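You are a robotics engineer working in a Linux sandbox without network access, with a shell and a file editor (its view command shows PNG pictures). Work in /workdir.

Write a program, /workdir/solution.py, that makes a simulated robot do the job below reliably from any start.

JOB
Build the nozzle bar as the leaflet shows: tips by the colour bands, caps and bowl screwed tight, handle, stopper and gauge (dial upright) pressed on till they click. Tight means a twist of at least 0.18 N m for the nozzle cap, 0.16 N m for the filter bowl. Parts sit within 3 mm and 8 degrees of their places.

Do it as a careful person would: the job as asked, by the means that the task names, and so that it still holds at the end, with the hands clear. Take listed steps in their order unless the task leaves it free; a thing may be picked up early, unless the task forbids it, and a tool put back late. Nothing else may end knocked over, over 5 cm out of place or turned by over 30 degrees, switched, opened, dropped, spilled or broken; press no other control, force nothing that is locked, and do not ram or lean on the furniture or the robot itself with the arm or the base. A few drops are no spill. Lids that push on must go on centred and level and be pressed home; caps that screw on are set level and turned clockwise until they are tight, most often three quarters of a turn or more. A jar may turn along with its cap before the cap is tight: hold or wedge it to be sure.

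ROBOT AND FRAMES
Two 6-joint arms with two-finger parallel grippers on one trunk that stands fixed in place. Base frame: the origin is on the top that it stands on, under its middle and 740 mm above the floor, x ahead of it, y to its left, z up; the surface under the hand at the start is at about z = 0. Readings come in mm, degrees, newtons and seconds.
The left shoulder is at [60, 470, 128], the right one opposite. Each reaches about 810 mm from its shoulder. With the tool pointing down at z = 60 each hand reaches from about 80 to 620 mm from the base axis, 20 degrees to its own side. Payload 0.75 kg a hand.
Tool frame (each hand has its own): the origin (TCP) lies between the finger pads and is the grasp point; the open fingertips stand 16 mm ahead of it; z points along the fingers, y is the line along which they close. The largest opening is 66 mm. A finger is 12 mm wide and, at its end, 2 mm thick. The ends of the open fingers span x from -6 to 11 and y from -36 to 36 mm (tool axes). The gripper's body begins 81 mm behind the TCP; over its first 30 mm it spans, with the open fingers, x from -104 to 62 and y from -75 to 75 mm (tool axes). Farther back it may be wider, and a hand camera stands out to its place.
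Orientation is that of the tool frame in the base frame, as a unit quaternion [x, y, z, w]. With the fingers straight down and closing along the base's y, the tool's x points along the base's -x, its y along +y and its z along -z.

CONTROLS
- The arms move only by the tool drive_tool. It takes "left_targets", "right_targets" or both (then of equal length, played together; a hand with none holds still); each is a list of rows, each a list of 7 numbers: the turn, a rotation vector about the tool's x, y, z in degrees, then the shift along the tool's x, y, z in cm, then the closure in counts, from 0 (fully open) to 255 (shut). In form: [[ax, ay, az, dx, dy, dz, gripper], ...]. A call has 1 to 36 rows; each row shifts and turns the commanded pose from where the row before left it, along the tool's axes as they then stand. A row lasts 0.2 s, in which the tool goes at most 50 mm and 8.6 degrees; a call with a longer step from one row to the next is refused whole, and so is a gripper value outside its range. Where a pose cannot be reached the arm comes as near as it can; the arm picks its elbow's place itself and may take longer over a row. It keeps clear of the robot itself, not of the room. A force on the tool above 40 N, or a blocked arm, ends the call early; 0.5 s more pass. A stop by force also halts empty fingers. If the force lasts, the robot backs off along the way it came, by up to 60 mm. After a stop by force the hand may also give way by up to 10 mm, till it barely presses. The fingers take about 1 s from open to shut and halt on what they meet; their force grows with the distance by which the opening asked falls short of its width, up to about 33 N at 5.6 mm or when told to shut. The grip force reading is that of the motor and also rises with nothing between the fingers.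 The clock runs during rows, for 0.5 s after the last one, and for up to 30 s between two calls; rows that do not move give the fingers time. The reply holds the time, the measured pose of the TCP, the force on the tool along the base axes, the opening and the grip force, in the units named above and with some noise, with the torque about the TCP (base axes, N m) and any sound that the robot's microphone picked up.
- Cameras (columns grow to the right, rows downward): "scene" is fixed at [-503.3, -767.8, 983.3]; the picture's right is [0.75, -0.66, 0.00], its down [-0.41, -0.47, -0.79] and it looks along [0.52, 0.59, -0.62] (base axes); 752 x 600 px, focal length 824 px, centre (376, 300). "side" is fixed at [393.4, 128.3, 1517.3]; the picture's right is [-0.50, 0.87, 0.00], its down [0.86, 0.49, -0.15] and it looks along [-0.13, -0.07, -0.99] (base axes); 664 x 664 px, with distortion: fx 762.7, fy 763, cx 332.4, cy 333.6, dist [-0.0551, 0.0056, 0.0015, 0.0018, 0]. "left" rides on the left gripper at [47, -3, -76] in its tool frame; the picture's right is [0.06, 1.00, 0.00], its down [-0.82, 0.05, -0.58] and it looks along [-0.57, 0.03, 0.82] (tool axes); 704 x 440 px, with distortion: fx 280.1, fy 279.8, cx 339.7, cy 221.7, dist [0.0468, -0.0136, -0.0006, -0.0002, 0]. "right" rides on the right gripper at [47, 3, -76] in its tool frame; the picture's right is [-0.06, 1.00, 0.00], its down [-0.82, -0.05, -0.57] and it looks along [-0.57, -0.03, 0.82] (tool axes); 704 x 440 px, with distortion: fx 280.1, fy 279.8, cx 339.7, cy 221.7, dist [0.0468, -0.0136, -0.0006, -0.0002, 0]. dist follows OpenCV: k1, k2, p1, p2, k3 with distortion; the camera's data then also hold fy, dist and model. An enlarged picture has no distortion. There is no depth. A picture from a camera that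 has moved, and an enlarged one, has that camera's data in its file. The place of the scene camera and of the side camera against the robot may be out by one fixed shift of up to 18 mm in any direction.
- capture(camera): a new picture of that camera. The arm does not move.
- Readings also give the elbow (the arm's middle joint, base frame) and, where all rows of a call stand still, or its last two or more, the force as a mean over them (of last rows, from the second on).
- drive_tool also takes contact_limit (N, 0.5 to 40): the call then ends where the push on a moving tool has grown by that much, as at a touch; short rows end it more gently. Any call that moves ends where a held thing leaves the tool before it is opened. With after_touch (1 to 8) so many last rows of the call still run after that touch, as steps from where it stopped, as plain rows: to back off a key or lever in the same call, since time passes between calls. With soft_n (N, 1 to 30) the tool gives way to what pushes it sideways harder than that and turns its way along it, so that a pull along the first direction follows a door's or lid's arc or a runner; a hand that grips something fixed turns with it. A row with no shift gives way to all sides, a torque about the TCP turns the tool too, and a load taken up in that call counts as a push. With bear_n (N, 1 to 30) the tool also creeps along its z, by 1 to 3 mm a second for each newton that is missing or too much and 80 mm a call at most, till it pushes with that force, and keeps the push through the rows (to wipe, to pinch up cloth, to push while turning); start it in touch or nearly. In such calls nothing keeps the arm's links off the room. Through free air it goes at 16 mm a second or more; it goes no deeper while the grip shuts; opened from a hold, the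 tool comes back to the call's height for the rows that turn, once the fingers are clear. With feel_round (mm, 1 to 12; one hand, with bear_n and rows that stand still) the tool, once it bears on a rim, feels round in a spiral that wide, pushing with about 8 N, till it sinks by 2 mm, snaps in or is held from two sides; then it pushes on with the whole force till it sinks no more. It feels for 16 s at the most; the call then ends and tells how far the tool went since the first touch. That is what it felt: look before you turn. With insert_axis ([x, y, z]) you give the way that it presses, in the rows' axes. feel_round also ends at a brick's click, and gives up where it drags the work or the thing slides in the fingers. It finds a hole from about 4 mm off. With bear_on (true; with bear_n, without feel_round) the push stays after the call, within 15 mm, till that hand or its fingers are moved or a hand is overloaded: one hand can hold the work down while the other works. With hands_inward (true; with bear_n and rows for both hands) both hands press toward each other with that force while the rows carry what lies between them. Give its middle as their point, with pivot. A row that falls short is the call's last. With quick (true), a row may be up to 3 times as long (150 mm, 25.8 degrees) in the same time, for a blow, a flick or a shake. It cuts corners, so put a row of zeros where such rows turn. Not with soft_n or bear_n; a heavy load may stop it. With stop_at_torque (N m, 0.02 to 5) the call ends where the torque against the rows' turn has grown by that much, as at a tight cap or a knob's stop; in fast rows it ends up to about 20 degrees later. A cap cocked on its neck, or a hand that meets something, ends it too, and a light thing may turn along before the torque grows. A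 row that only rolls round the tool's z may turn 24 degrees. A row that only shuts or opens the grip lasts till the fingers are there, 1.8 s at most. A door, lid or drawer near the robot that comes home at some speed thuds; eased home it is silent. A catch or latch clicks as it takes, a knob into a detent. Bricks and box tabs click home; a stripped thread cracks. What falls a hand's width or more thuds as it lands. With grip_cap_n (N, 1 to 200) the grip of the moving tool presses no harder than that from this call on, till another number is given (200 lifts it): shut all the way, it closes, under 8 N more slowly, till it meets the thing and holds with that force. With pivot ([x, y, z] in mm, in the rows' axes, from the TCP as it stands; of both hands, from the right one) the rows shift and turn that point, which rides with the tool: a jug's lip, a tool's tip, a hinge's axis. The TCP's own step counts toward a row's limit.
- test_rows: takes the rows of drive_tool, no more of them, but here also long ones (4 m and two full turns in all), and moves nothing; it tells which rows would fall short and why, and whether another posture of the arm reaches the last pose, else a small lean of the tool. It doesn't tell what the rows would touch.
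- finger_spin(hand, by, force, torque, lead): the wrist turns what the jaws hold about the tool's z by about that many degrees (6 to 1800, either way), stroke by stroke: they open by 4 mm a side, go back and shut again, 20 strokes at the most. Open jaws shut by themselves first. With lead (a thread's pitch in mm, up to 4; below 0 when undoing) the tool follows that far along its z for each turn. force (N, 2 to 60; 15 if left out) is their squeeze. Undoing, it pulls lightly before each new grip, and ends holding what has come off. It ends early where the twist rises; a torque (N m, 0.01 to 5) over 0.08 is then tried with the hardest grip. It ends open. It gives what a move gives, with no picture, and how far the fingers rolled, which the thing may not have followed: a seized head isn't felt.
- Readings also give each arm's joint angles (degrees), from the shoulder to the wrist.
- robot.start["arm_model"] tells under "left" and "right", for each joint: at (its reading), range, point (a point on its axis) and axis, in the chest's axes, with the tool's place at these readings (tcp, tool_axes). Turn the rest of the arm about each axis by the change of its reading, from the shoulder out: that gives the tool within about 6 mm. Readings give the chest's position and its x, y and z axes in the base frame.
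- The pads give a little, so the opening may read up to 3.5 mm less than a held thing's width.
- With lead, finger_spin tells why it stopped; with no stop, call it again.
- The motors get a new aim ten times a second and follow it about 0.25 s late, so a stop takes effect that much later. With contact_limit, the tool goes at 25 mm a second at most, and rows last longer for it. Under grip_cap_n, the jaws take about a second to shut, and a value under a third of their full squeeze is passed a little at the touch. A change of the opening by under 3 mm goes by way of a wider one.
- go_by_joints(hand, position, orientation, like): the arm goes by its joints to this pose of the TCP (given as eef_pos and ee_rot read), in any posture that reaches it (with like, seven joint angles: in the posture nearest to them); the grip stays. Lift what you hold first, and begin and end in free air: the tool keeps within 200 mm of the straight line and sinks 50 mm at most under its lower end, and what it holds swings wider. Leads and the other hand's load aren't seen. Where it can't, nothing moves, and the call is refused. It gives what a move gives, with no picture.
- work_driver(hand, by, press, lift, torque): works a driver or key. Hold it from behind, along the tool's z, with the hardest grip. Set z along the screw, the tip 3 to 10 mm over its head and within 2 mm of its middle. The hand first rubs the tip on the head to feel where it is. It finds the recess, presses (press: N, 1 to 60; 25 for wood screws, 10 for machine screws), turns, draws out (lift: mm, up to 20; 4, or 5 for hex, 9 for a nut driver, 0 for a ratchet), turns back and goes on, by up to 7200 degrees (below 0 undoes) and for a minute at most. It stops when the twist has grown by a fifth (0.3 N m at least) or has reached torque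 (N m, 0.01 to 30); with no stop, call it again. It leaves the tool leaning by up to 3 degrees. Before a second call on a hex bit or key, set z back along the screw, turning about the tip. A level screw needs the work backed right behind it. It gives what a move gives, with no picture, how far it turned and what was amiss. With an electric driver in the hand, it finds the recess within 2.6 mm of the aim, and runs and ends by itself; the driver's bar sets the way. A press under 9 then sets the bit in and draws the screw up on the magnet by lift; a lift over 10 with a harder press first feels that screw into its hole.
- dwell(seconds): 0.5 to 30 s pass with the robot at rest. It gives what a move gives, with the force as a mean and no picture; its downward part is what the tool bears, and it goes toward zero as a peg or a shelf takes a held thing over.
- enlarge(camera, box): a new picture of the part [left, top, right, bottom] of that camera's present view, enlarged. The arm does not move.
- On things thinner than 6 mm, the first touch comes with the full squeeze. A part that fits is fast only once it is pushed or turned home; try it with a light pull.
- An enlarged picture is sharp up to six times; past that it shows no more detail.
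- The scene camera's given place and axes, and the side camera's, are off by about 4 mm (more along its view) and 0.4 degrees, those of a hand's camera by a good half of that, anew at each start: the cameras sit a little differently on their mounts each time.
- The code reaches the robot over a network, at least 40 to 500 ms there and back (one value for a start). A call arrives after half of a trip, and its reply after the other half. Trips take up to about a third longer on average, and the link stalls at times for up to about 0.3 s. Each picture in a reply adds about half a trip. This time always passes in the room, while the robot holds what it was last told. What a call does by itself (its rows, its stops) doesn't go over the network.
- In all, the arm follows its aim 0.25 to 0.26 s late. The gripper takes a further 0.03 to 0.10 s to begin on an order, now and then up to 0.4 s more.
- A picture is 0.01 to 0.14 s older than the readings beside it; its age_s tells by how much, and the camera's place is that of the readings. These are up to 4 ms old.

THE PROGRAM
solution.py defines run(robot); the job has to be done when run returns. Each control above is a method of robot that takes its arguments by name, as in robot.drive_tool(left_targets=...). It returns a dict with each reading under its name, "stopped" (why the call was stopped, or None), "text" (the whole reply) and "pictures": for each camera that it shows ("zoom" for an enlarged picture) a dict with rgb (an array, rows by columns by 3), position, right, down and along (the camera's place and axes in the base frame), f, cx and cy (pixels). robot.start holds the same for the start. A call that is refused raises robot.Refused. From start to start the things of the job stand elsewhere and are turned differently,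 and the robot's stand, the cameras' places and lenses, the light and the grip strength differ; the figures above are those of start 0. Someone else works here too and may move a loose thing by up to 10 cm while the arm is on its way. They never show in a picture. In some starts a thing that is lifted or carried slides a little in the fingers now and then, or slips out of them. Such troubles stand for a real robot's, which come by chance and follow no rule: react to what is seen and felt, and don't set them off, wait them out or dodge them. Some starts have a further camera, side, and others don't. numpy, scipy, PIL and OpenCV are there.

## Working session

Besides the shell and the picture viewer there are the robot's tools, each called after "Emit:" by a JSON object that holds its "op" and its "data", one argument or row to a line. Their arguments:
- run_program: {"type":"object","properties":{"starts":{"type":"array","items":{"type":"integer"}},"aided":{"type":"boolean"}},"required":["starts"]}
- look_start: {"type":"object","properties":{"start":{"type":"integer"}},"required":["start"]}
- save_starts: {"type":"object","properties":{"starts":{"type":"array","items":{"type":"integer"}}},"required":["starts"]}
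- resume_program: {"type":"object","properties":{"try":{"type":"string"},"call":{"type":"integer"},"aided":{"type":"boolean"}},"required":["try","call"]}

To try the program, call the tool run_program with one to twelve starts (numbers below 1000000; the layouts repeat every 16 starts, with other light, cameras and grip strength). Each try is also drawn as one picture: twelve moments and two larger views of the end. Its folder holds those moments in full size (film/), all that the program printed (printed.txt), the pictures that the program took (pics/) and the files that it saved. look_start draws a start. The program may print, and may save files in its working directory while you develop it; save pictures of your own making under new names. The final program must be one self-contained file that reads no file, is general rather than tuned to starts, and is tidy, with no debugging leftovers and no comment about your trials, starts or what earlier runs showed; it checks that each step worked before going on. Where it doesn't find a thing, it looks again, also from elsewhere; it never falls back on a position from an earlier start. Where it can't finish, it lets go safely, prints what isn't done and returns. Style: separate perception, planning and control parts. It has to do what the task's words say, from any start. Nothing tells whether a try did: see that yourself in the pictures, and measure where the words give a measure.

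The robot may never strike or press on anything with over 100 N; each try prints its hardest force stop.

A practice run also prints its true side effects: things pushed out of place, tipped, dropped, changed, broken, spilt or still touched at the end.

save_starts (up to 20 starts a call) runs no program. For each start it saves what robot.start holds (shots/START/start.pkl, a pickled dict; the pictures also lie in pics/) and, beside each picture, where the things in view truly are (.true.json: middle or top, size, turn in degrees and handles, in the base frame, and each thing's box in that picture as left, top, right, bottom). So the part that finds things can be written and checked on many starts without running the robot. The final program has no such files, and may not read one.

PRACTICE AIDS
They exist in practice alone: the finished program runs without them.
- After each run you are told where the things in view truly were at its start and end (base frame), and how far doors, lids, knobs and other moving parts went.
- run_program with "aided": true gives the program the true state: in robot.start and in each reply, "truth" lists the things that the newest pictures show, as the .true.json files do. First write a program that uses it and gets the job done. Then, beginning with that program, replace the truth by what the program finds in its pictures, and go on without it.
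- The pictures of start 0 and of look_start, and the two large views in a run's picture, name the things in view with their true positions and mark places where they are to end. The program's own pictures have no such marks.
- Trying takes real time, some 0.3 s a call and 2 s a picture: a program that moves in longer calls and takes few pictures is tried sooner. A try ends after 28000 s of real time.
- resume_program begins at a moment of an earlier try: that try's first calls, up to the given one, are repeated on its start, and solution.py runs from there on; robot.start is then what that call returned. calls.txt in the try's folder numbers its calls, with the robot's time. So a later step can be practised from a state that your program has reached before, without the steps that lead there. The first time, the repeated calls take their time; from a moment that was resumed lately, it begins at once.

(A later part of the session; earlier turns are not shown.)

```bash
cd /workdir && ls -la . src dev runs && cat src/00_head.py src/10_geometry.py src/20_solids.py src/30_models.py
```

```text
.:
total 36
drwxr-xr-x  8 agent agent 4096 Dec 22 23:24 .
drwxr-xr-x 22 root  root  4096 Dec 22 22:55 ..
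drwxr-xr-x  3 agent agent 4096 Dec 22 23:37 dev
drwxr-xr-x  2 agent agent 4096 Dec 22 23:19 pics
drwxr-xr-x  8 agent agent 4096 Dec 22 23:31 runs
drwxr-xr-x 18 agent agent 4096 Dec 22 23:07 shots
-rw-r--r--  1 agent agent 1492 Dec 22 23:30 solution.py
drwxr-xr-x  2 agent agent 4096 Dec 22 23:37 src
drwxr-xr-x  3 agent agent 4096 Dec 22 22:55 start0

dev:
total 72
drwxr-xr-x 3 agent agent 4096 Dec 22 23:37 .
drwxr-xr-x 8 agent agent 4096 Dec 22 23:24 ..
drwxr-xr-x 2 agent agent 4096 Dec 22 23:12 __pycache__
-rw-r--r-- 1 agent agent  578 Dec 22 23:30 armerr.py
-rw-r--r-- 1 agent agent 7757 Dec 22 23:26 bar.pkl
-rw-r--r-- 1 agent agent  331 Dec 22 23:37 build.py
-rw-r--r-- 1 agent agent 2834 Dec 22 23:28 colstat.py
-rw-r--r-- 1 agent agent 6181 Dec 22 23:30 dims.py
-rw-r--r-- 1 agent agent 1065 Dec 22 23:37 fdims.py
-rw-r--r-- 1 agent agent 1693 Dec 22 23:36 fric.py
-rw-r--r-- 1 agent agent 2320 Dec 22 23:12 kin.py
-rw-r--r-- 1 agent agent  861 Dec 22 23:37 lib.py
-rw-r--r-- 1 agent agent  718 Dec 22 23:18 mont.py
-rw-r--r-- 1 agent agent 3617 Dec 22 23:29 pdims.py
-rw-r--r-- 1 agent agent 1895 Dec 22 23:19 rough.py
-rw-r--r-- 1 agent agent  510 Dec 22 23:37 t_survey.py

runs:
total 32
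drwxr-xr-x 8 agent agent 4096 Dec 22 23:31 .
drwxr-xr-x 8 agent agent 4096 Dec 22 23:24 ..
drwxr-xr-x 3 agent agent 4096 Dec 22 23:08 002_start1
drwxr-xr-x 4 agent agent 4096 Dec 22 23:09 003_start9
drwxr-xr-x 4 agent agent 4096 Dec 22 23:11 004_start9
drwxr-xr-x 4 agent agent 4096 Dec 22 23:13 005_start9
drwxr-xr-x 4 agent agent 4096 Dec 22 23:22 006_start9
drwxr-xr-x 4 agent agent 4096 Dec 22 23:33 007_start7

src:
total 48
drwxr-xr-x 2 agent agent  4096 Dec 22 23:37 .
drwxr-xr-x 8 agent agent  4096 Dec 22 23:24 ..
-rw-r--r-- 1 agent agent   444 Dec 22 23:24 00_head.py
-rw-r--r-- 1 agent agent  2156 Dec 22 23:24 10_geometry.py
-rw-r--r-- 1 agent agent  7583 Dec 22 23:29 20_solids.py
-rw-r--r-- 1 agent agent  4182 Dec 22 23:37 30_models.py
-rw-r--r-- 1 agent agent 11695 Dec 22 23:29 40_fit.py
-rw-r--r-- 1 agent agent  4043 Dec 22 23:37 50_survey.py
"""Builds the nozzle bar with two arms, guided by fixed cameras and hand cameras.

Parts of this file: geometry, models of the things, perception, planning, control, the job.
Lengths are in mm, angles in radians unless a name says otherwise; poses are 4 x 4 matrices.
"""
import itertools
from dataclasses import dataclass, field

import cv2
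import numpy as np
from scipy.spatial import ConvexHull
from scipy.spatial.transform import Rotation


# ======================================================================================
# Geometry
# ======================================================================================

DEG = np.pi / 180
EX, EY, EZ = np.eye(3)


def unit(v):
    return v / np.maximum(np.linalg.norm(v, axis=-1, keepdims=True), 1e-12)


def wrap(angle, period=2 * np.pi):
    return (angle + period / 2) % period - period / 2


def angle_between(a, b):
    return np.arctan2(np.linalg.norm(np.cross(a, b)), a @ b)


def heading(v):
    return np.arctan2(v[1], v[0])


def rot(vector):
    return cv2.Rodrigues(np.asarray(vector, float))[0]


def rotvec(R):
    return Rotation.from_matrix(R).as_rotvec()


def swing(a, b):
    """The least rotation that takes direction a to direction b."""
    return rot(unit(np.cross(a, b)) * angle_between(a, b))


def frame(t=(0, 0, 0), R=None):
    T = np.eye(4)
    T[:3, 3] = t
    if R is not None:
        T[:3, :3] = R
    return T


def inverse(T):
    return frame(-T[:3, :3].T @ T[:3, 3], T[:3, :3].T)


def carry(T, points):
    return np.asarray(points, float) @ T[:3, :3].T + T[:3, 3]


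def nudge(d):
    """The pose of a small change: a shift, then a rotation vector."""
    return frame(d[:3], rot(d[3:]))


def change(A, B):
    """The small change, in A's axes, that takes pose A to pose B."""
    D = inverse(A) @ B
    return np.r_[D[:3, 3], rotvec(D[:3, :3])]


def blend(A, B, share):
    return A @ nudge(change(A, B) * share)


def lifted(T, height):
    return frame((0, 0, height)) @ T


def adjoint(T):
    """Takes a small change in a child's axes to its parent's; T is the child's pose."""
    R, (x, y, z) = T[:3, :3], T[:3, 3]
    lever = np.array([[0, -z, y], [z, 0, -x], [-y, x, 0]])
    return np.block([[R, lever @ R], [np.zeros((3, 3)), R]])


def spread(shift, turn_deg):
    """A covariance of small changes, from standard deviations."""
    return np.diag(np.r_[np.broadcast_to(shift, 3), np.broadcast_to(turn_deg, 3) * DEG] ** 2)


def derivative(function, x, step=1e-4):
    base = function(x)
    return np.stack([(function(x + d) - base) / step for d in np.eye(len(x)) * step], axis=-1)


# ======================================================================================
# Solids and their paints
# ======================================================================================

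# The colours of a face that looks up and of an upright one, in a picture balanced on the table.
PAINTS = {
    "table": ((135, 180, 140), (135, 180, 140)), "grey": ((154, 162, 161), (112, 124, 115)),
    "steel": ((185, 195, 188), (110, 120, 108)), "hole": ((50, 50, 54), (30, 32, 33)),
    "blue": ((48, 100, 180), (12, 72, 138)), "yellow": ((230, 192, 55), (190, 152, 6)),
    "red": ((228, 58, 45), (140, 35, 15)), "green": ((50, 168, 75), (5, 92, 28)),
    "black": ((48, 49, 48), (16, 26, 18)), "dark": ((8, 16, 9), (3, 9, 4)),
    "white": ((250, 252, 242), (185, 195, 175)), "orange": ((250, 130, 45), (190, 100, 15)),
    "brass": ((160, 125, 10), (110, 95, 6)), "mesh": ((110, 130, 112), (68, 95, 70)),
    "glass": ((132, 162, 178), (105, 138, 138)), "finger": ((36, 42, 32), (26, 32, 22)),
    "pocket": ((160, 155, 140), (125, 120, 105)),
}
PAINT = {name: number for number, name in enumerate(PAINTS)}
PALETTE = np.array(list(PAINTS.values()), float)
TABLE_COLOUR = PALETTE[PAINT["table"], 0]


class Lathe:
    """A solid of revolution. Its profile runs from the foot's middle, round the outside, to the
    top's middle, as (radius, height, paint of the face that ends there)."""

    def __init__(self, *profile, at=None):
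        self.at = np.eye(4) if at is None else at
        self.r, self.z = np.array([corner[:2] for corner in profile], float).T
        self.paint = np.array([PAINT[corner[2]] for corner in profile[1:]])
        self.slant = unit(np.c_[np.diff(self.z), -np.diff(self.r)])
        self.middle = np.array([0, 0, (self.z.min() + self.z.max()) / 2])
        self.reach = np.hypot(self.r, self.z - self.middle[2]).max()

    def hit(self, eye, rays):
        """Where rays from the eye first meet the solid: distance, normal and paint."""
        r0, z0, dr, dz = self.r[:-1], self.z[:-1], np.diff(self.r), np.diff(self.z)
        flat = np.abs(dz) < 1e-6
        slope = dr / np.where(flat, 1, dz)
        dx, dy, up = rays[:, :1], rays[:, 1:2], rays[:, 2:]
        at_eye = r0 + slope * (eye[2] - z0)
        a = dx * dx + dy * dy - (slope * up) ** 2
        b = eye[0] * dx + eye[1] * dy - at_eye * slope * up
        with np.errstate(invalid="ignore", divide="ignore"):
            root = np.sqrt(b * b - a * (eye[0] ** 2 + eye[1] ** 2 - at_eye ** 2))
            t = np.where(flat, (z0 - eye[2]) / up, (-b - np.sign(dz) * root) / a)
            radius = np.hypot(eye[0] + t * dx, eye[1] + t * dy)
            share = np.where(flat, (radius - r0) / dr, (eye[2] + t * up - z0) / dz)
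            t = np.where((share >= 0) & (share <= 1) & (t > 0), t, np.inf)
        face = t.argmin(1)
        t = t[np.arange(len(t)), face]
        outward = unit(eye[:2] + np.minimum(t, 1e6)[:, None] * rays[:, :2])
        return t, np.c_[outward * self.slant[face, :1], self.slant[face, 1]], self.paint[face]

    def edges(self, eye, spacing):
        """Points and directions along its rims and along its outline as seen from the eye."""
        points, directions = [], []
        for r, z in zip(self.r, self.z):
            if r > 0:
                angle = np.linspace(0, 2 * np.pi, int(2 * np.pi * r / spacing) + 8, endpoint=False)
                ring = np.c_[np.cos(angle), np.sin(angle), 0 * angle]
                points.append(ring * r + z * EZ)
                directions.append(np.cross(EZ, ring))
        for k, (outward, upward) in enumerate(self.slant):
            if outward > 0.3:
                lean = self.r[k] - upward / outward * (eye[2] - self.z[k])
                half = np.arccos(np.clip(lean / (np.hypot(*eye[:2]) + 1e-9), -1, 1))
                for angle in (heading(eye) - half, heading(eye) + half):
                    side = np.array([np.cos(angle), np.sin(angle), 0])
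                    ends = np.outer(self.r[k:k + 2], side) + np.outer(self.z[k:k + 2], EZ)
                    points.append(points_along(*ends, spacing))
                    directions.append(np.tile(unit(ends[1] - ends[0]), (len(points[-1]), 1)))
        return np.vstack(points), np.vstack(directions)


class Block:
    """The convex solid spanned by some corners."""

    def __init__(self, corners, paint):
        self.at = np.eye(4)
        self.corners = np.array(corners, float)
        self.paint = PAINT[paint]
        hull = ConvexHull(self.corners)
        self.planes = hull.equations[np.unique(hull.equations.round(4), axis=0, return_index=True)[1]]
        self.ridges = [
            (self.corners[np.delete(hull.simplices[a], k)], hull.equations[[a, b]])
            for a, neighbours in enumerate(hull.neighbors) for k, b in enumerate(neighbours)
            if a < b and hull.equations[a, :3] @ hull.equations[b, :3] < 0.9999]
        self.middle = self.corners.mean(0)
        self.reach = np.linalg.norm(self.corners - self.middle, axis=1).max()

    def hit(self, eye, rays):
        speed = rays @ self.planes[:, :3].T
        speed[speed == 0] = 1e-12
        t = -(self.planes[:, :3] @ eye + self.planes[:, 3]) / speed
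        entry = np.where(speed < 0, t, -np.inf)
        first, last = entry.max(1), np.where(speed > 0, t, np.inf).min(1)
        return (np.where((first <= last) & (first > 0), first, np.inf),
                self.planes[entry.argmax(1), :3], np.full(len(rays), self.paint))

    def edges(self, eye, spacing):
        points, directions = [np.zeros((0, 3))], [np.zeros((0, 3))]
        for ends, planes in self.ridges:
            facing = (planes[:, :3] @ eye + planes[:, 3] > 0).sum()
            if facing == 1 or facing == 2 and planes[0, :3] @ planes[1, :3] < 0.5:
                points.append(points_along(*ends, spacing))
                directions.append(np.tile(unit(ends[1] - ends[0]), (len(points[-1]), 1)))
        return np.vstack(points), np.vstack(directions)


def points_along(a, b, spacing):
    count = int(np.linalg.norm(b - a) / spacing + 0.5001)
    return a + np.outer((np.arange(count) + 0.5) / max(count, 1), b - a)


def box(xs, ys, zs, paint):
    return Block(list(itertools.product(xs, ys, zs)), paint)


def rounded_beam(half_width, ys, zs, radius, paint):
    """A beam along y whose long edges are rounded."""
    arc = [(np.cos(a), np.sin(a)) for a in np.linspace(0, np.pi / 2, 4)]
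    return Block([(side * (half_width - radius + radius * c), y, z + way * radius * (s - 1))
                  for side in (-1, 1) for y in ys for way, z in zip((-1, 1), zs) for c, s in arc], paint)


def placed(solids, T):
    """Solids with their poses, when their model stands at T."""
    return [(solid, T @ solid.at) for solid in solids]


def cast(scene, eye, rays):
    """What unit rays from the eye first meet among placed solids: distance, normal, paint and
    the solid's number."""
    distance, normal = np.full(len(rays), 1e6), np.tile(EZ, (len(rays), 1))
    paint, which = np.full(len(rays), PAINT["table"]), np.full(len(rays), -1)
    for number, (solid, T) in enumerate(scene):
        R = T[:3, :3]
        to_middle = R @ solid.middle + T[:3, 3] - eye
        near = np.flatnonzero(to_middle @ to_middle - (rays @ to_middle) ** 2 < solid.reach ** 2)
        if len(near):
            t, n, p = solid.hit((eye - T[:3, 3]) @ R, rays[near] @ R)
            nearer = t < distance[near]
            at = near[nearer]
            distance[at], normal[at], paint[at], which[at] = t[nearer], n[nearer] @ R.T, p[nearer], number
    return distance, normal, paint, which


# ======================================================================================
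# Models of the things
# ======================================================================================

# The bar's axes: origin on the table under its middle, y along it to the filter, z up.
BAR_TOP = 50.0
NECK_YS, NECK_TOP = (105.0, 35.0, -35.0, -105.0), 78.0
FILTER_Y, FILTER_TOP = 245.0, 70.0
STEM_Y, STEM_FOOT, STEM_TOP = 170.0, 64.3, 75.5
GAUGE_Y, STOPPER_Y, PORT_TOP = -175.0, -240.0, 66.5


def bar_solids(bands):
    """The bare bar with these colours of the bands."""
    def post(y, *profile):
        return Lathe(*profile, at=frame((0, y, 0)))

    top = BAR_TOP
    solids = [
        rounded_beam(15.8, (-264, 275), (top - 29.5, top), 2.2, "grey"),
        post(FILTER_Y, (0, 24), (26, 24, "grey"), (26, 56.2, "grey"), (20, 56.2, "grey"),
             (20, FILTER_TOP - 1, "grey"), (19, FILTER_TOP, "grey"), (13, FILTER_TOP, "grey"),
             (13, 55, "hole"), (0, 55, "hole")),
        post(STEM_Y, (0, top), (13, top, "grey"), (13, STEM_FOOT, "grey"), (4, STEM_FOOT, "grey"),
             (4, STEM_TOP - 1, "steel"), (3, STEM_TOP, "steel"), (0, STEM_TOP, "steel")),
        Lathe((0, 275), (8, 275, "brass"), (8, 307, "brass"), (0, 307, "brass"),
              at=frame((0, 0, 36), rot(-EX * np.pi / 2)))]
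    for y, colour in zip(NECK_YS, bands):
        solids.append(rounded_beam(15.85, (y - 14.6, y + 14.6), (top - 29.55, top + 0.05), 2.2, colour))
        solids.append(post(y, (0, top), (10.75, top, "grey"), (10.75, NECK_TOP - 0.7, "grey"),
                           (10.1, NECK_TOP, "grey"), (7.5, NECK_TOP, "grey"), (7.5, top + 1, "hole"),
                           (0, top + 1, "hole")))
    for y, radius, bore, colour in ((GAUGE_Y, 9, 4.4, "blue"), (STOPPER_Y, 11, 6.4, "red")):
        solids.append(post(y, (0, top), (radius, top, "grey"), (radius, PORT_TOP - 2.7, "grey"),
                           (radius, PORT_TOP, colour), (bore, PORT_TOP, colour), (bore, top + 1, "hole"),
                           (0, top + 1, "hole")))
    return solids


# The rack's axes: origin on the table under its middle, y along it.
RACK_HALF, RACK_TOP = (21.0, 246.0), 18.0
RACK = [box((-RACK_HALF[0], RACK_HALF[0]), (-RACK_HALF[1], RACK_HALF[1]), (0, RACK_TOP), "white")]

# The leaflet's axes: origin at the middle of its lower edge, y along that, leaning toward x.
LEAFLET_HALF, LEAFLET_LENGTH = 210.0, 305.0
LEAFLET_UP = np.array([np.sin(30 * DEG), 0, np.cos(30 * DEG)])
LEAFLET = [Block([LEAFLET_UP * up + y * EY + back * EX for up in (0, LEAFLET_LENGTH)
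                  for y in (-LEAFLET_HALF, LEAFLET_HALF) for back in (0, 3)], "white")]


def tip_solids(paint):
    return [Lathe((0, 0), (5, 0, paint), (5, 6, paint), (10, 6, paint), (10, 9, paint), (6.3, 9, paint),
                  (6.3, 21.5, paint), (4, 25, paint), (1.1, 25, paint), (0, 25, "hole"))]


SOLIDS = {
    "strainer": [Lathe((0, 0), (6.2, 0, "mesh"), (6.9, 0.7, "mesh"), (6.9, 24, "mesh"), (10, 24, "green"),
                       (10, 32, "green"), (5.5, 32, "green"), (5.5, 24, "green"), (0, 24, "grey"))],
    "blue tip": tip_solids("blue"), "yellow tip": tip_solids("yellow"), "red tip": tip_solids("red"),
    "cap": [Lathe((0, 0), (15.7, 0, "black"), (15.7, 23, "black"), (14.8, 24, "black"), (7.3, 24, "black"), (7.3, 1, "hole"), (0, 1, "hole"))],
    "screen": [Lathe((0, 0), (10.5, 0, "orange"), (12, 1.5, "orange"), (12, 5, "orange"), (12, 53, "mesh"), (12, 56.5, "orange"), (10.5, 58, "orange"), (0, 58, "orange"))],
    "bowl": [Lathe((0, 0), (24.6, 0, "glass"), (24.6, 60, "glass"), (0, 60, "glass"))],
    "stopper": [Lathe((0, 0), (5, 0, "white"), (6, 1, "white"), (6, 12, "white"), (7.5, 12, "white"), (9.5, 14, "white"), (9.5, 28.5, "white"), (7.5, 31, "white"), (0, 31, "white"))],
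    "handle": [Lathe((0, 0), (11, 0, "red"), (11, 16, "red"), (0, 16, "red")), Block(rounded_beam(5.7, (-27.5, 27.5), (0, 15.9), 2, "red").corners @ rot(EZ * np.pi / 2), "red")],
    "gauge": [Lathe((0, 0), (3.3, 0, "brass"), (4, 0.7, "brass"), (4, 12, "brass"), (7, 12, "brass"), (7, 22, "brass"), (22, 22, "black"), (22, 40, "black"), (19, 40, "black"), (0, 40, "white"))],
}
```

```bash
cd /workdir && cat src/40_fit.py src/50_survey.py
```

```text
# ======================================================================================
# Perception: pictures, and fitting a model's edges to them
# ======================================================================================

def tone(rgb):
    """Logarithmic lightness and two colour shares; shade changes mainly the first."""
    red, green, blue = rgb[..., 0], rgb[..., 1], rgb[..., 2]
    top = np.maximum(np.maximum(red, green), np.maximum(blue, 0))
    light = np.log(0.5 * top + np.maximum(red + green + blue, 0) / 6 + 15)
    return np.stack([light, (red - green) / (top + 35), (blue - green) / (top + 35)], -1)


def likeness(seen, expected, light=0.45):
    """From 0 to 1: how well seen tones agree with expected ones."""
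    off = seen - expected
    width = 0.07 + 0.13 * np.hypot(expected[..., 1], expected[..., 2]) + 0.08 * (expected[..., 0] < 4.3)
    miss = (off[..., 0] / light) ** 2 + (off[..., 1] ** 2 + off[..., 2] ** 2) / width ** 2
    return 1 / (1 + (miss / 4) ** 2)


def table_colour(rgb, guess=None):
    """The table's colour in a picture: the commonest one that is near the guess."""
    pixels = cv2.resize(rgb, None, fx=0.2, fy=0.2, interpolation=cv2.INTER_AREA).reshape(-1, 3)
    tones = tone(pixels.astype(float))
    colour = TABLE_COLOUR if guess is None else guess
    for width in (0.15, 0.08, 0.05) if guess is None else (0.05,):
        alike = (np.linalg.norm(tones[:, 1:] - tone(colour)[1:], axis=1) < width) & (tones[:, 0] > 4.4)
        if alike.mean() > 0.03:
            lit = tones[:, 0] >= np.quantile(tones[alike, 0], 0.3)
            colour = np.median(pixels[alike & lit], axis=0)
    return colour


class View:
    """A picture without distortion, balanced on the table's colour."""

    def __init__(self, picture, table=None):
        rgb = picture["rgb"]
        self.size = np.array(rgb.shape[1::-1])
        self.focal = np.array([picture["f"], picture.get("fy", picture["f"])], float)
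        self.centre = np.array([picture["cx"], picture["cy"]], float) - 0.5
        self.table = table_colour(rgb, table)
        if np.any(picture.get("dist", 0)):
            K = np.diag([*self.focal, 1.0])
            K[:2, 2] = self.centre
            maps = cv2.initUndistortRectifyMap(K, np.array(picture["dist"], float), None, K,
                                               rgb.shape[1::-1], cv2.CV_32FC1)
            rgb = cv2.remap(rgb, *maps, cv2.INTER_CUBIC, borderMode=cv2.BORDER_REPLICATE)
        gain = (TABLE_COLOUR / self.table).astype(np.float32)
        self.rgb = cv2.GaussianBlur(rgb * gain, (0, 0), 0.6)
        axes = np.array([picture["right"], picture["down"], picture["along"]], float).T
        self.told = frame(picture["position"], Rotation.from_matrix(axes).as_matrix())

    def pixels(self, points):
        """Where points, given in the camera's axes, appear."""
        return points[..., :2] / np.maximum(points[..., 2:], 1) * self.focal + self.centre

    def rays(self, pixels):
        flat = (np.asarray(pixels, float) - self.centre) / self.focal
        return unit(np.concatenate([flat, np.ones_like(flat[..., :1])], -1))

    def holds(self, pixels, margin=3):
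        return ((pixels >= margin) & (pixels <= self.size - 1 - margin)).all(-1)

    def colours(self, pixels):
        """The colours at a grid of pixels."""
        return cv2.remap(self.rgb, pixels.astype(np.float32), None, cv2.INTER_LINEAR,
                         borderMode=cv2.BORDER_REPLICATE)


def expected_tone(paint, normal, up):
    lit = np.clip(normal @ up, -0.3, 1)[:, None]
    return tone(PALETTE[paint, 0] * lit + PALETTE[paint, 1] * (1 - lit))


@dataclass
class Outline:
    """A model's visible edges in a view: points in the model's axes, directions across the edges
    in the picture, and for both sides the tone expected and whether it is the model's own.
    Distances across the edges count in grains: so many pixels as the model may be out by."""
    view: View
    points: np.ndarray
    across: np.ndarray
    tones: np.ndarray
    own: np.ndarray
    grain: float
    spots: np.ndarray = None
    weights: np.ndarray = None


def outline(view, solids, pose, others, up, density, slack):
    """The edges of a model at this pose that other solids don't hide; all in the camera's axes."""
    scene = placed(solids, pose)
    points, directions = [np.zeros((0, 3))], [np.zeros((0, 3))]
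    for solid, T in scene:
        depth = max(np.linalg.norm(carry(T, solid.middle)), 60)
        p, d = solid.edges(inverse(T)[:3, 3], max(density * depth / view.focal[0], 0.7))
        points.append(carry(T, p))
        directions.append(d @ T[:3, :3].T)
    points, directions = np.vstack(points), np.vstack(directions)
    pixels = view.pixels(points)
    across = unit(view.pixels(points + 0.01 * directions) - pixels)[:, ::-1] * (1, -1)
    keep = view.holds(pixels) & (points[:, 2] > 20)
    keep[keep] = (cast(scene + others, np.zeros(3), unit(points[keep]))[0]
                  > np.linalg.norm(points[keep], axis=1) - 1.0)
    points, pixels, across = points[keep], pixels[keep], across[keep]
    sides = [cast(scene + others, np.zeros(3), view.rays(pixels + way * 1.3 * across)) for way in (-1, 1)]
    tones = np.stack([expected_tone(paint, normal, up) for _, normal, paint, _ in sides], 1)
    own = np.stack([(which >= 0) & (which < len(scene)) for *_, which in sides], 1)
    hair = 0.1 * view.focal[0] / points[:, 2:] * across
    close = [cast(scene + others, np.zeros(3), view.rays(pixels + way * hair)) for way in (-1, 1)]
    step = np.subtract(*[expected_tone(paint, normal, up) for _, normal, paint, _ in close])
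    keep = (np.linalg.norm(tones[:, 0] - tones[:, 1], axis=1) > 0.12) & (np.linalg.norm(step, axis=1) > 0.1)
    keep &= own.any(1)
    grain = max(1.0, slack * view.focal[0] / np.median(points[:, 2])) if len(points) else 1.0
    return Outline(view, carry(inverse(pose), points[keep]), across[keep], tones[keep], own[keep], grain)


def find_edges(line, pose, reach, choices=5):
    """Notes, for each outline point, the likeliest edges in the picture within reach."""
    pixels = line.view.pixels(carry(pose, line.points))
    steps = int(reach * line.grain) + 4
    offsets = np.arange(-steps, steps + 1)
    grid = pixels[:, None] + offsets[:, None] * line.across[:, None]
    along = line.across[:, None, ::-1] * (1, -1)
    strip = sum(line.view.colours(grid + way * along) for way in (-1, 0, 1)) / 3
    slope = np.linalg.norm(strip[:, 4:-2] - strip[:, 2:-4], axis=2)
    before, at, after = slope[:, :-2], slope[:, 1:-1], slope[:, 2:]
    tones = tone(strip)
    inner, outer = tones[:, 2:-6], tones[:, 6:-2]
    weight = ((at > before) & (at >= after)) * at ** 2 / (at ** 2 + 8 ** 2) * line.view.holds(grid[:, 4:-4])
    for side, seen in enumerate((inner, outer)):
        floor = np.where(line.own[:, side], 0.03, 0.3)[:, None]
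        weight = weight * (floor + (1 - floor) * likeness(seen, line.tones[:, side, None]))
    scale = (0.6, 1, 1)
    step, due = (inner - outer) * scale, (line.tones[:, 0] - line.tones[:, 1]) * scale
    agreement = np.clip((unit(step) * unit(due)[:, None]).sum(2), 0, 1)
    size = np.linalg.norm(step, axis=2) / np.linalg.norm(due, axis=1)[:, None]
    weight = weight * (0.1 + 0.9 * agreement ** 2) * np.minimum(size / 0.4, 1) ** 2
    best = np.argsort(-weight, axis=1)[:, :choices]
    fine = np.clip((after - before) / (2 * np.maximum(2 * at - before - after, 1e-6)), -0.5, 0.5)
    line.spots = np.take_along_axis(offsets[4:-4] + fine, best, 1) / line.grain + edge_places(line, pose)[:, None]
    line.weights = np.take_along_axis(weight, best, 1)


def edge_places(line, pose):
    return (line.view.pixels(carry(pose, line.points)) * line.across).sum(1) / line.grain


def edge_slopes(line, pose):
    """How each outline point moves across its edge with a small change of the pose."""
    p = carry(pose, line.points)
    pull = line.across * line.view.focal / p[:, 2:] / line.grain
    force = np.c_[pull, -(pull * p[:, :2]).sum(1) / p[:, 2]] @ pose[:3, :3]
    return np.c_[force, np.cross(line.points, force)]


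def support(line, gaps, width):
    """How well edges in the picture back each outline point; gaps lead from points to edges."""
    return (line.weights * np.exp(-0.5 * (gaps / width) ** 2)).max(-1)


@dataclass
class Fit:
    """A model's pose in the camera's axes, what the pictures alone tell about small changes of it,
    the share of its outline that they back, and the number of outline points."""
    pose: np.ndarray
    information: np.ndarray
    score: float
    count: int
    lines: list = field(default_factory=list)


def likeliest_change(lines, pose, covariance, tries=600):
    """Of many changes drawn from the covariance, the one that the edges back best."""
    slopes = [edge_slopes(line, pose) for line in lines]
    values, vectors = np.linalg.eigh(covariance)
    root = vectors * np.sqrt(np.maximum(values, 0))
    motion = np.vstack(slopes) @ root
    strengths, modes = np.linalg.eigh(motion.T @ motion / len(motion))
    strengths = np.sqrt(np.maximum(strengths, 0))
    width = max(1.5, 0.2 * strengths[-1], 0.5 * strengths[-4])
    draws = np.random.default_rng(0).normal(size=(tries, 6)) * (strengths > 0.7 * width) * 1.2
    draws[0] = 0
    changes = draws @ (root @ modes).T
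    total = -0.004 * len(motion) * (draws ** 2).sum(1)
    for line, slope in zip(lines, slopes):
        gaps = (line.spots - edge_places(line, pose)[:, None]).astype(np.float32)
        total += support(line, gaps - (changes @ slope.T).astype(np.float32)[..., None], width).sum(1)
    return changes[total.argmax()], width


def fit(views, solids, guess, covariance, others=(), up=None, passes=3, density=5, slack=0.2):
    """Fits a model to views from one camera place. The guess, the other solids and the upward
    direction are in the camera's axes; the covariance is that of changes to the guess."""
    up = guess[:3, 2] if up is None else up
    prior = np.linalg.inv(covariance)
    pose, width, result = guess, 2.0, Fit(guess, np.zeros((6, 6)), 0.0, 0)
    for number in range(passes):
        lines = [outline(view, solids, pose, list(others), up, density * (1.6 if number == 0 else 1), slack)
                 for view in views]
        lines = [line for line in lines if len(line.points) > 5]
        if not lines:
            break
        for line in lines:
            slopes = edge_slopes(line, pose)
            sway = np.sqrt(np.quantile(((slopes @ covariance) * slopes).sum(1), 0.8))
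            find_edges(line, pose, np.clip(2.5 * sway, 4, 70) if number == 0 else 2.5 * width + 2)
        if number == 0:
            jump, width = likeliest_change(lines, pose, covariance)
            pose = pose @ nudge(jump)
        for sigma in np.geomspace(width, max(0.3 * width, 0.9), 6):
            information, pull = np.zeros((6, 6)), -prior @ change(guess, pose)
            for line in lines:
                gaps = line.spots - edge_places(line, pose)[:, None]
                belief = line.weights * np.exp(-0.5 * (gaps / sigma) ** 2)
                belief /= belief.sum(1, keepdims=True) + 0.2
                slopes = edge_slopes(line, pose) / sigma
                information += slopes.T @ (slopes * belief.sum(1)[:, None]) / 4
                pull += slopes.T @ (belief * gaps).sum(1) / sigma / 4
            pose = pose @ nudge(np.linalg.solve(information + prior, pull))
        width = max(0.5 * width, 1.5)
        backing = np.concatenate([support(line, line.spots - edge_places(line, pose)[:, None], 1.3)
                                  for line in lines])
        result = Fit(pose, information, float(backing.mean()), len(backing), lines)
    return result


# ======================================================================================
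# Perception: finding the fixed things
# ======================================================================================

TABLE_XS, TABLE_YS = (-60, 860), (-760, 760)
BAND_COLOURS = ("blue", "yellow", "red")


def paint_map(tones, *paints):
    """How much each pixel looks like one of these paints, lit from above or from the side."""
    return np.max([likeness(tones, tone(colour).astype(np.float32))
                   for paint in paints for colour in PALETTE[PAINT[paint]]], axis=0)


def best_placement(sights, probes, headings, step):
    """The level pose at which a model's probes best match the pictures, and how well they do.
    Sights are views with their camera's pose; a probe is (points, paints, weight)."""
    margin = 400
    xs, ys = (np.arange(low - margin, high + margin, step) for low, high in (TABLE_XS, TABLE_YS))
    ground = np.stack([*np.meshgrid(xs, ys, indexing="ij"), np.zeros((len(xs), len(ys)))], -1)
    inner, layers = margin // step, []
    for points, paints, weight in probes:
        for height in np.unique(points[:, 2]):
            layer = 0
            for view, camera in sights:
                pixels = view.pixels(carry(inverse(camera), ground + height * EZ))
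                layer = layer + paint_map(tone(view.colours(pixels)), *paints) * view.holds(pixels)
            layers.append((cv2.blur(layer, (2, 2)) * weight / len(points), points[points[:, 2] == height]))
    best = (-np.inf, None)
    for turn in headings:
        total = 0
        for layer, points in layers:
            for dx, dy in np.rint((points @ rot(EZ * turn).T)[:, :2] / step).astype(int) + inner:
                total = total + layer[dx:dx + len(xs) - 2 * inner, dy:dy + len(ys) - 2 * inner]
        i, j = np.unravel_index(total.argmax(), total.shape)
        if total[i, j] > best[0]:
            best = (total[i, j], frame((xs[i + inner], ys[j + inner], 0), rot(EZ * turn)))
    return best[1], best[0] / len(sights)


def grid(xs, ys, zs):
    return np.array(list(itertools.product(xs, ys, zs)), float)


def spot_bar(sights):
    between = (-210, -140, -70, 0, 70, 140, 205)
    probes = [(grid((-13, 13), NECK_YS, [BAR_TOP]), BAND_COLOURS, 1.0),
              (grid([0], between, [BAR_TOP]), ["grey"], 1.0),
              (grid([0], between, [BAR_TOP]), BAND_COLOURS, -1.0),
              (grid((-8, 8), [STOPPER_Y], [PORT_TOP]), ["red"], 0.3),
              (grid([0], (285, 298), [40]), ["brass"], 0.3)]
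    return best_placement(sights, probes, np.arange(-180, 180, 1.5) * DEG, 5)[0]


def spot_rack(sights):
    along = np.linspace(-1, 1, 12) * (RACK_HALF[1] - 8)
    probes = [(grid((-13, 13), along, [RACK_TOP]), ["white"], 1.0),
              (grid((-45, 45), along, [RACK_TOP]), ["white"], -1.0),
              (grid([0], np.array([-1, 1]) * (RACK_HALF[1] + 18), [RACK_TOP]), ["white"], -0.2)]
    return best_placement(sights, probes, np.arange(-90, 90, 1.5) * DEG, 5)[0]


def spot_leaflet(sights):
    def on_sheet(ys, ups):
        return np.round([up * LEAFLET_UP + y * EY for y in ys for up in ups], 1)

    half, length = LEAFLET_HALF, LEAFLET_LENGTH
    across, upward = np.linspace(15 - half, half - 15, 5), np.linspace(15, length - 15, 4)
    probes = [(on_sheet(across, upward), ["white"], 2.0),
              (on_sheet((-half - 15, half + 15), upward), ["white"], -0.5),
              (on_sheet(across, (-15, length + 15)), ["white"], -0.5)]
    return best_placement(sights, probes, np.arange(-60, 61, 3) * DEG, 8)[0]


def band_colours(sights, bar):
    """The colour of the band at each neck."""
    colours = []
    for y in NECK_YS:
        points = carry(bar, grid((-15, -12, 12, 15), (y - 10, y, y + 10), [BAR_TOP]))
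        tones = np.vstack([tone(view.colours(view.pixels(carry(inverse(camera), points))[None])[0])
                           for view, camera in sights])
        colours.append(max(BAND_COLOURS, key=lambda colour: paint_map(tones, colour).sum()))
    return colours
```

```bash
cd /workdir && cat dev/kin.py dev/lib.py dev/build.py dev/fric.py dev/mont.py
```

```text
import numpy as np
from scipy.spatial.transform import Rotation as Rot
L1,L2,L3,OFF=305.85,300.0,199.75,np.radians(11.227)
def rx(a): c,s=np.cos(a),np.sin(a); return np.array([[1,0,0],[0,c,-s],[0,s,c]])
def ry(a): c,s=np.cos(a),np.sin(a); return np.array([[c,0,s],[0,1,0],[-s,0,c]])
def rz(a): c,s=np.cos(a),np.sin(a); return np.array([[c,-s,0],[s,c,0],[0,0,1]])
DOWN=np.diag([-1.,1,-1])
def sg(h): return 1 if h=='right' else -1
def fk(h,q):
    s=sg(h); sh=np.array([60,-470.*s,128]); A=rz(s*q[0])
    e=sh+A@ry(q[1]+OFF)@[0,0,L1]; B=A@ry(q[1]+q[2]); w=e+B@[0,0,L2]
    R=B@rz(s*q[3])@ry(q[4])@rz(s*q[5])
    return w+R[:,2]*L3,R
def ik(h,p,R,near=None):
    s=sg(h); sh=np.array([60,-470.*s,128]); d=p-R[:,2]*L3-sh
    a=np.arctan2(d[1],d[0]); r=np.hypot(d[0],d[1]); D=np.linalg.norm(d)
    up=np.arctan2(r,d[2])-np.arccos(np.clip((L1**2+D*D-L2**2)/(2*L1*D),-1,1))
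    fore=np.arctan2(r-L1*np.sin(up),d[2]-L1*np.cos(up))
    M=(rz(a)@ry(fore)).T@R
    q4=np.arctan2(M[1,2],M[0,2]); q5=np.arccos(M[2,2]); q6=np.arctan2(M[2,1],-M[2,0])
    return np.array([s*a,up-OFF,fore-up+OFF,s*q4,q5,s*q6])
def jac(h,q):
    p,R=fk(h,q); J=np.zeros((6,6))
    for i in range(6):
        d=np.zeros(6); d[i]=1e-5; p2,R2=fk(h,q+d)
        J[:3,i]=(p2-p)/1e-5; J[3:,i]=Rot.from_matrix(R2@R.T).as_rotvec()/1e-5
    return J
def pose(r,h): return np.array(r[h+'_eef_pos'],float),Rot.from_quat(r[h+'_ee_rot']).as_matrix()
def joints(r,h): return np.radians(np.array(r[h+'_joint angles'])[[0,1,3,4,5,6]])
class Simple:
    def __init__(s,robot,h):
        s.robot,s.h=robot,h; s.p,s.R=pose(robot.start,h); s.g=0
    def rows(s,p1,R1,step=40,n=None,g=None):
        if g is not None: s.g=g
        p1=np.array(p1,float); rv=Rot.from_matrix(s.R.T@R1).as_rotvec()
        n=n or int(max(1,np.ceil(np.linalg.norm(p1-s.p)/step),np.ceil(np.degrees(np.linalg.norm(rv))/8)))
        rows=[];d=(p1-s.p)/n
        for i in range(n):
            rows.append([float(x) for x in list(np.degrees(rv/n))+list(s.R.T@d/10)+[s.g]])
            s.R=s.R@Rot.from_rotvec(rv/n).as_matrix()
        s.p=p1
        return rows
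    def hold(s,n): return [[0,0,0,0,0,0,s.g]]*n
    def send(s,rows,**kw): return s.robot.drive_tool(**{s.h+'_targets':rows},**kw)
    def go(s,p1,R1,step=40,hold=0,g=None,**kw): return s.send(s.rows(p1,R1,step,g=g)+s.hold(hold),**kw)
import sys,pickle,json,time,glob; sys.path.insert(0,'/workdir/dev')
import build
from mont import mont
for _f in sorted(glob.glob('/workdir/src/*.py')): exec(compile(open(_f).read(),_f,'exec'))
np.set_printoptions(precision=2,suppress=True,linewidth=170)
def overlay(view,res,scale=1,im=None):
    if im is None:
        im=np.clip(view.rgb,0,255).astype(np.uint8); im=cv2.resize(im,None,fx=scale,fy=scale,interpolation=cv2.INTER_CUBIC)
    for line in res.lines:
        if line.view is not view: continue
        px=view.pixels(carry(res.pose,line.points)); s=support(line,line.spots-edge_places(line,res.pose)[:,None],1.3)
        for p,w in zip(px,s): cv2.circle(im,tuple((((p+.5)*scale-.5)*16).astype(int)),12,(255,0,255) if w<.3 else (0,255,255),-1,cv2.LINE_AA,4)
    return im
def start(i): return pickle.load(open(f'/workdir/shots/{i}/start.pkl','rb'))
import glob,sys
def source(upto='99'):
    return ''.join(open(f).read() for f in sorted(glob.glob('/workdir/src/*.py')) if f.split('/')[-1][:2]<=upto)
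if __name__=='__main__':
    s=source()
    for extra in sys.argv[1:]: s+='\n\n'+open(extra).read()
    compile(s,'solution.py','exec'); open('/workdir/solution.py','w').write(s)
import pickle,numpy as np
from kin import *
from mont import *
np.set_printoptions(precision=2,suppress=True,linewidth=170)
log,pics=pickle.load(open('../runs/007_start7/log.pkl','rb'))
def fuse(r,h):
    q=joints(r,h); p,R=pose(r,h); p0,R0=fk(h,q); J=jac(h,q); e=np.r_[p-p0,Rot.from_matrix(R@R0.T).as_rotvec()]
    W=np.diag([1/.1**2]*3+[1/np.radians(.04)**2]*3); return q+np.linalg.solve(J.T@W@J+np.eye(6)/np.radians(.03)**2,J.T@W@e)
W,H=330,230; im=np.full((H*4,W*6,3),255,np.uint8)
for a,h in enumerate(('right','left')):
    C=np.degrees([l[0][h] for l in log]); Q=np.degrees([fuse(l[1],h) for l in log]); n=np.array([l[2] for l in log])
    T=np.array([jac(h,joints(l[1],h)).T@np.r_[np.array(l[1][h+'_mean force'])/1000,l[1][h+'_wrist_torque']] for l in log])
    E=C-Q; dQ=np.diff(Q,axis=0,prepend=Q[:1])
    for j in range(6):
        for b,(x,y,sx,sy) in enumerate(((dQ[:,j],E[:,j],2,2),(E[:,j],T[:,j],2,4 if j<3 else .6))):
            ox,oy=j*W+W//2,(2*a+b)*H+H//2
            cv2.line(im,(ox-W//2+5,oy),(ox+W//2-5,oy),(200,200,200)); cv2.line(im,(ox,oy-H//2+5),(ox,oy+H//2-5),(200,200,200))
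            for k in range(len(x)):
                if abs(x[k])<sx and abs(y[k])<sy: cv2.circle(im,(int(ox+x[k]/sx*W/2),int(oy-y[k]/sy*H/2)),2,(0,160,0) if n[k]==0 else (255,0,0) if k<77 else (0,0,255),-1)
        out=[]
        for half in (slice(0,77),slice(78,None)):
            e,d=E[half,j],dQ[half,j]; out.append('up %.2f(%.2f) dn %.2f(%.2f)'%(e[d>.2].mean(),e[d>.2].std(),e[d<-.2].mean(),e[d<-.2].std()))
        print(h,j,out,'slope',np.polyfit(E[:,j],T[:,j],1))
cv2.imwrite('../pics/a.png',im)
mont([(255*(p[2]['rgb']/255)**.6).astype(np.uint8) for p in pics],2,'../pics/b.png')
import cv2,numpy as np
def mont(ims,cols,path,size=None,labels=None):
    out=[]
    size=size or (ims[0].shape[1],ims[0].shape[0])
    for k,im in enumerate(ims):
        s=min(size[0]/im.shape[1],size[1]/im.shape[0])
        a=cv2.resize(np.ascontiguousarray(im[:,:,::-1]),None,fx=s,fy=s,interpolation=cv2.INTER_AREA if s<1 else cv2.INTER_CUBIC)[:size[1],:size[0]]
        b=np.zeros((size[1],size[0],3),np.uint8); b[:a.shape[0],:a.shape[1]]=a
        if labels is not None: cv2.putText(b,str(labels[k]),(4,16),0,.5,(255,0,255),1,cv2.LINE_AA)
        out.append(b)
    while len(out)%cols: out.append(np.zeros_like(out[0]))
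    cv2.imwrite(path,np.vstack([np.hstack(out[i:i+cols]) for i in range(0,len(out),cols)]))
```

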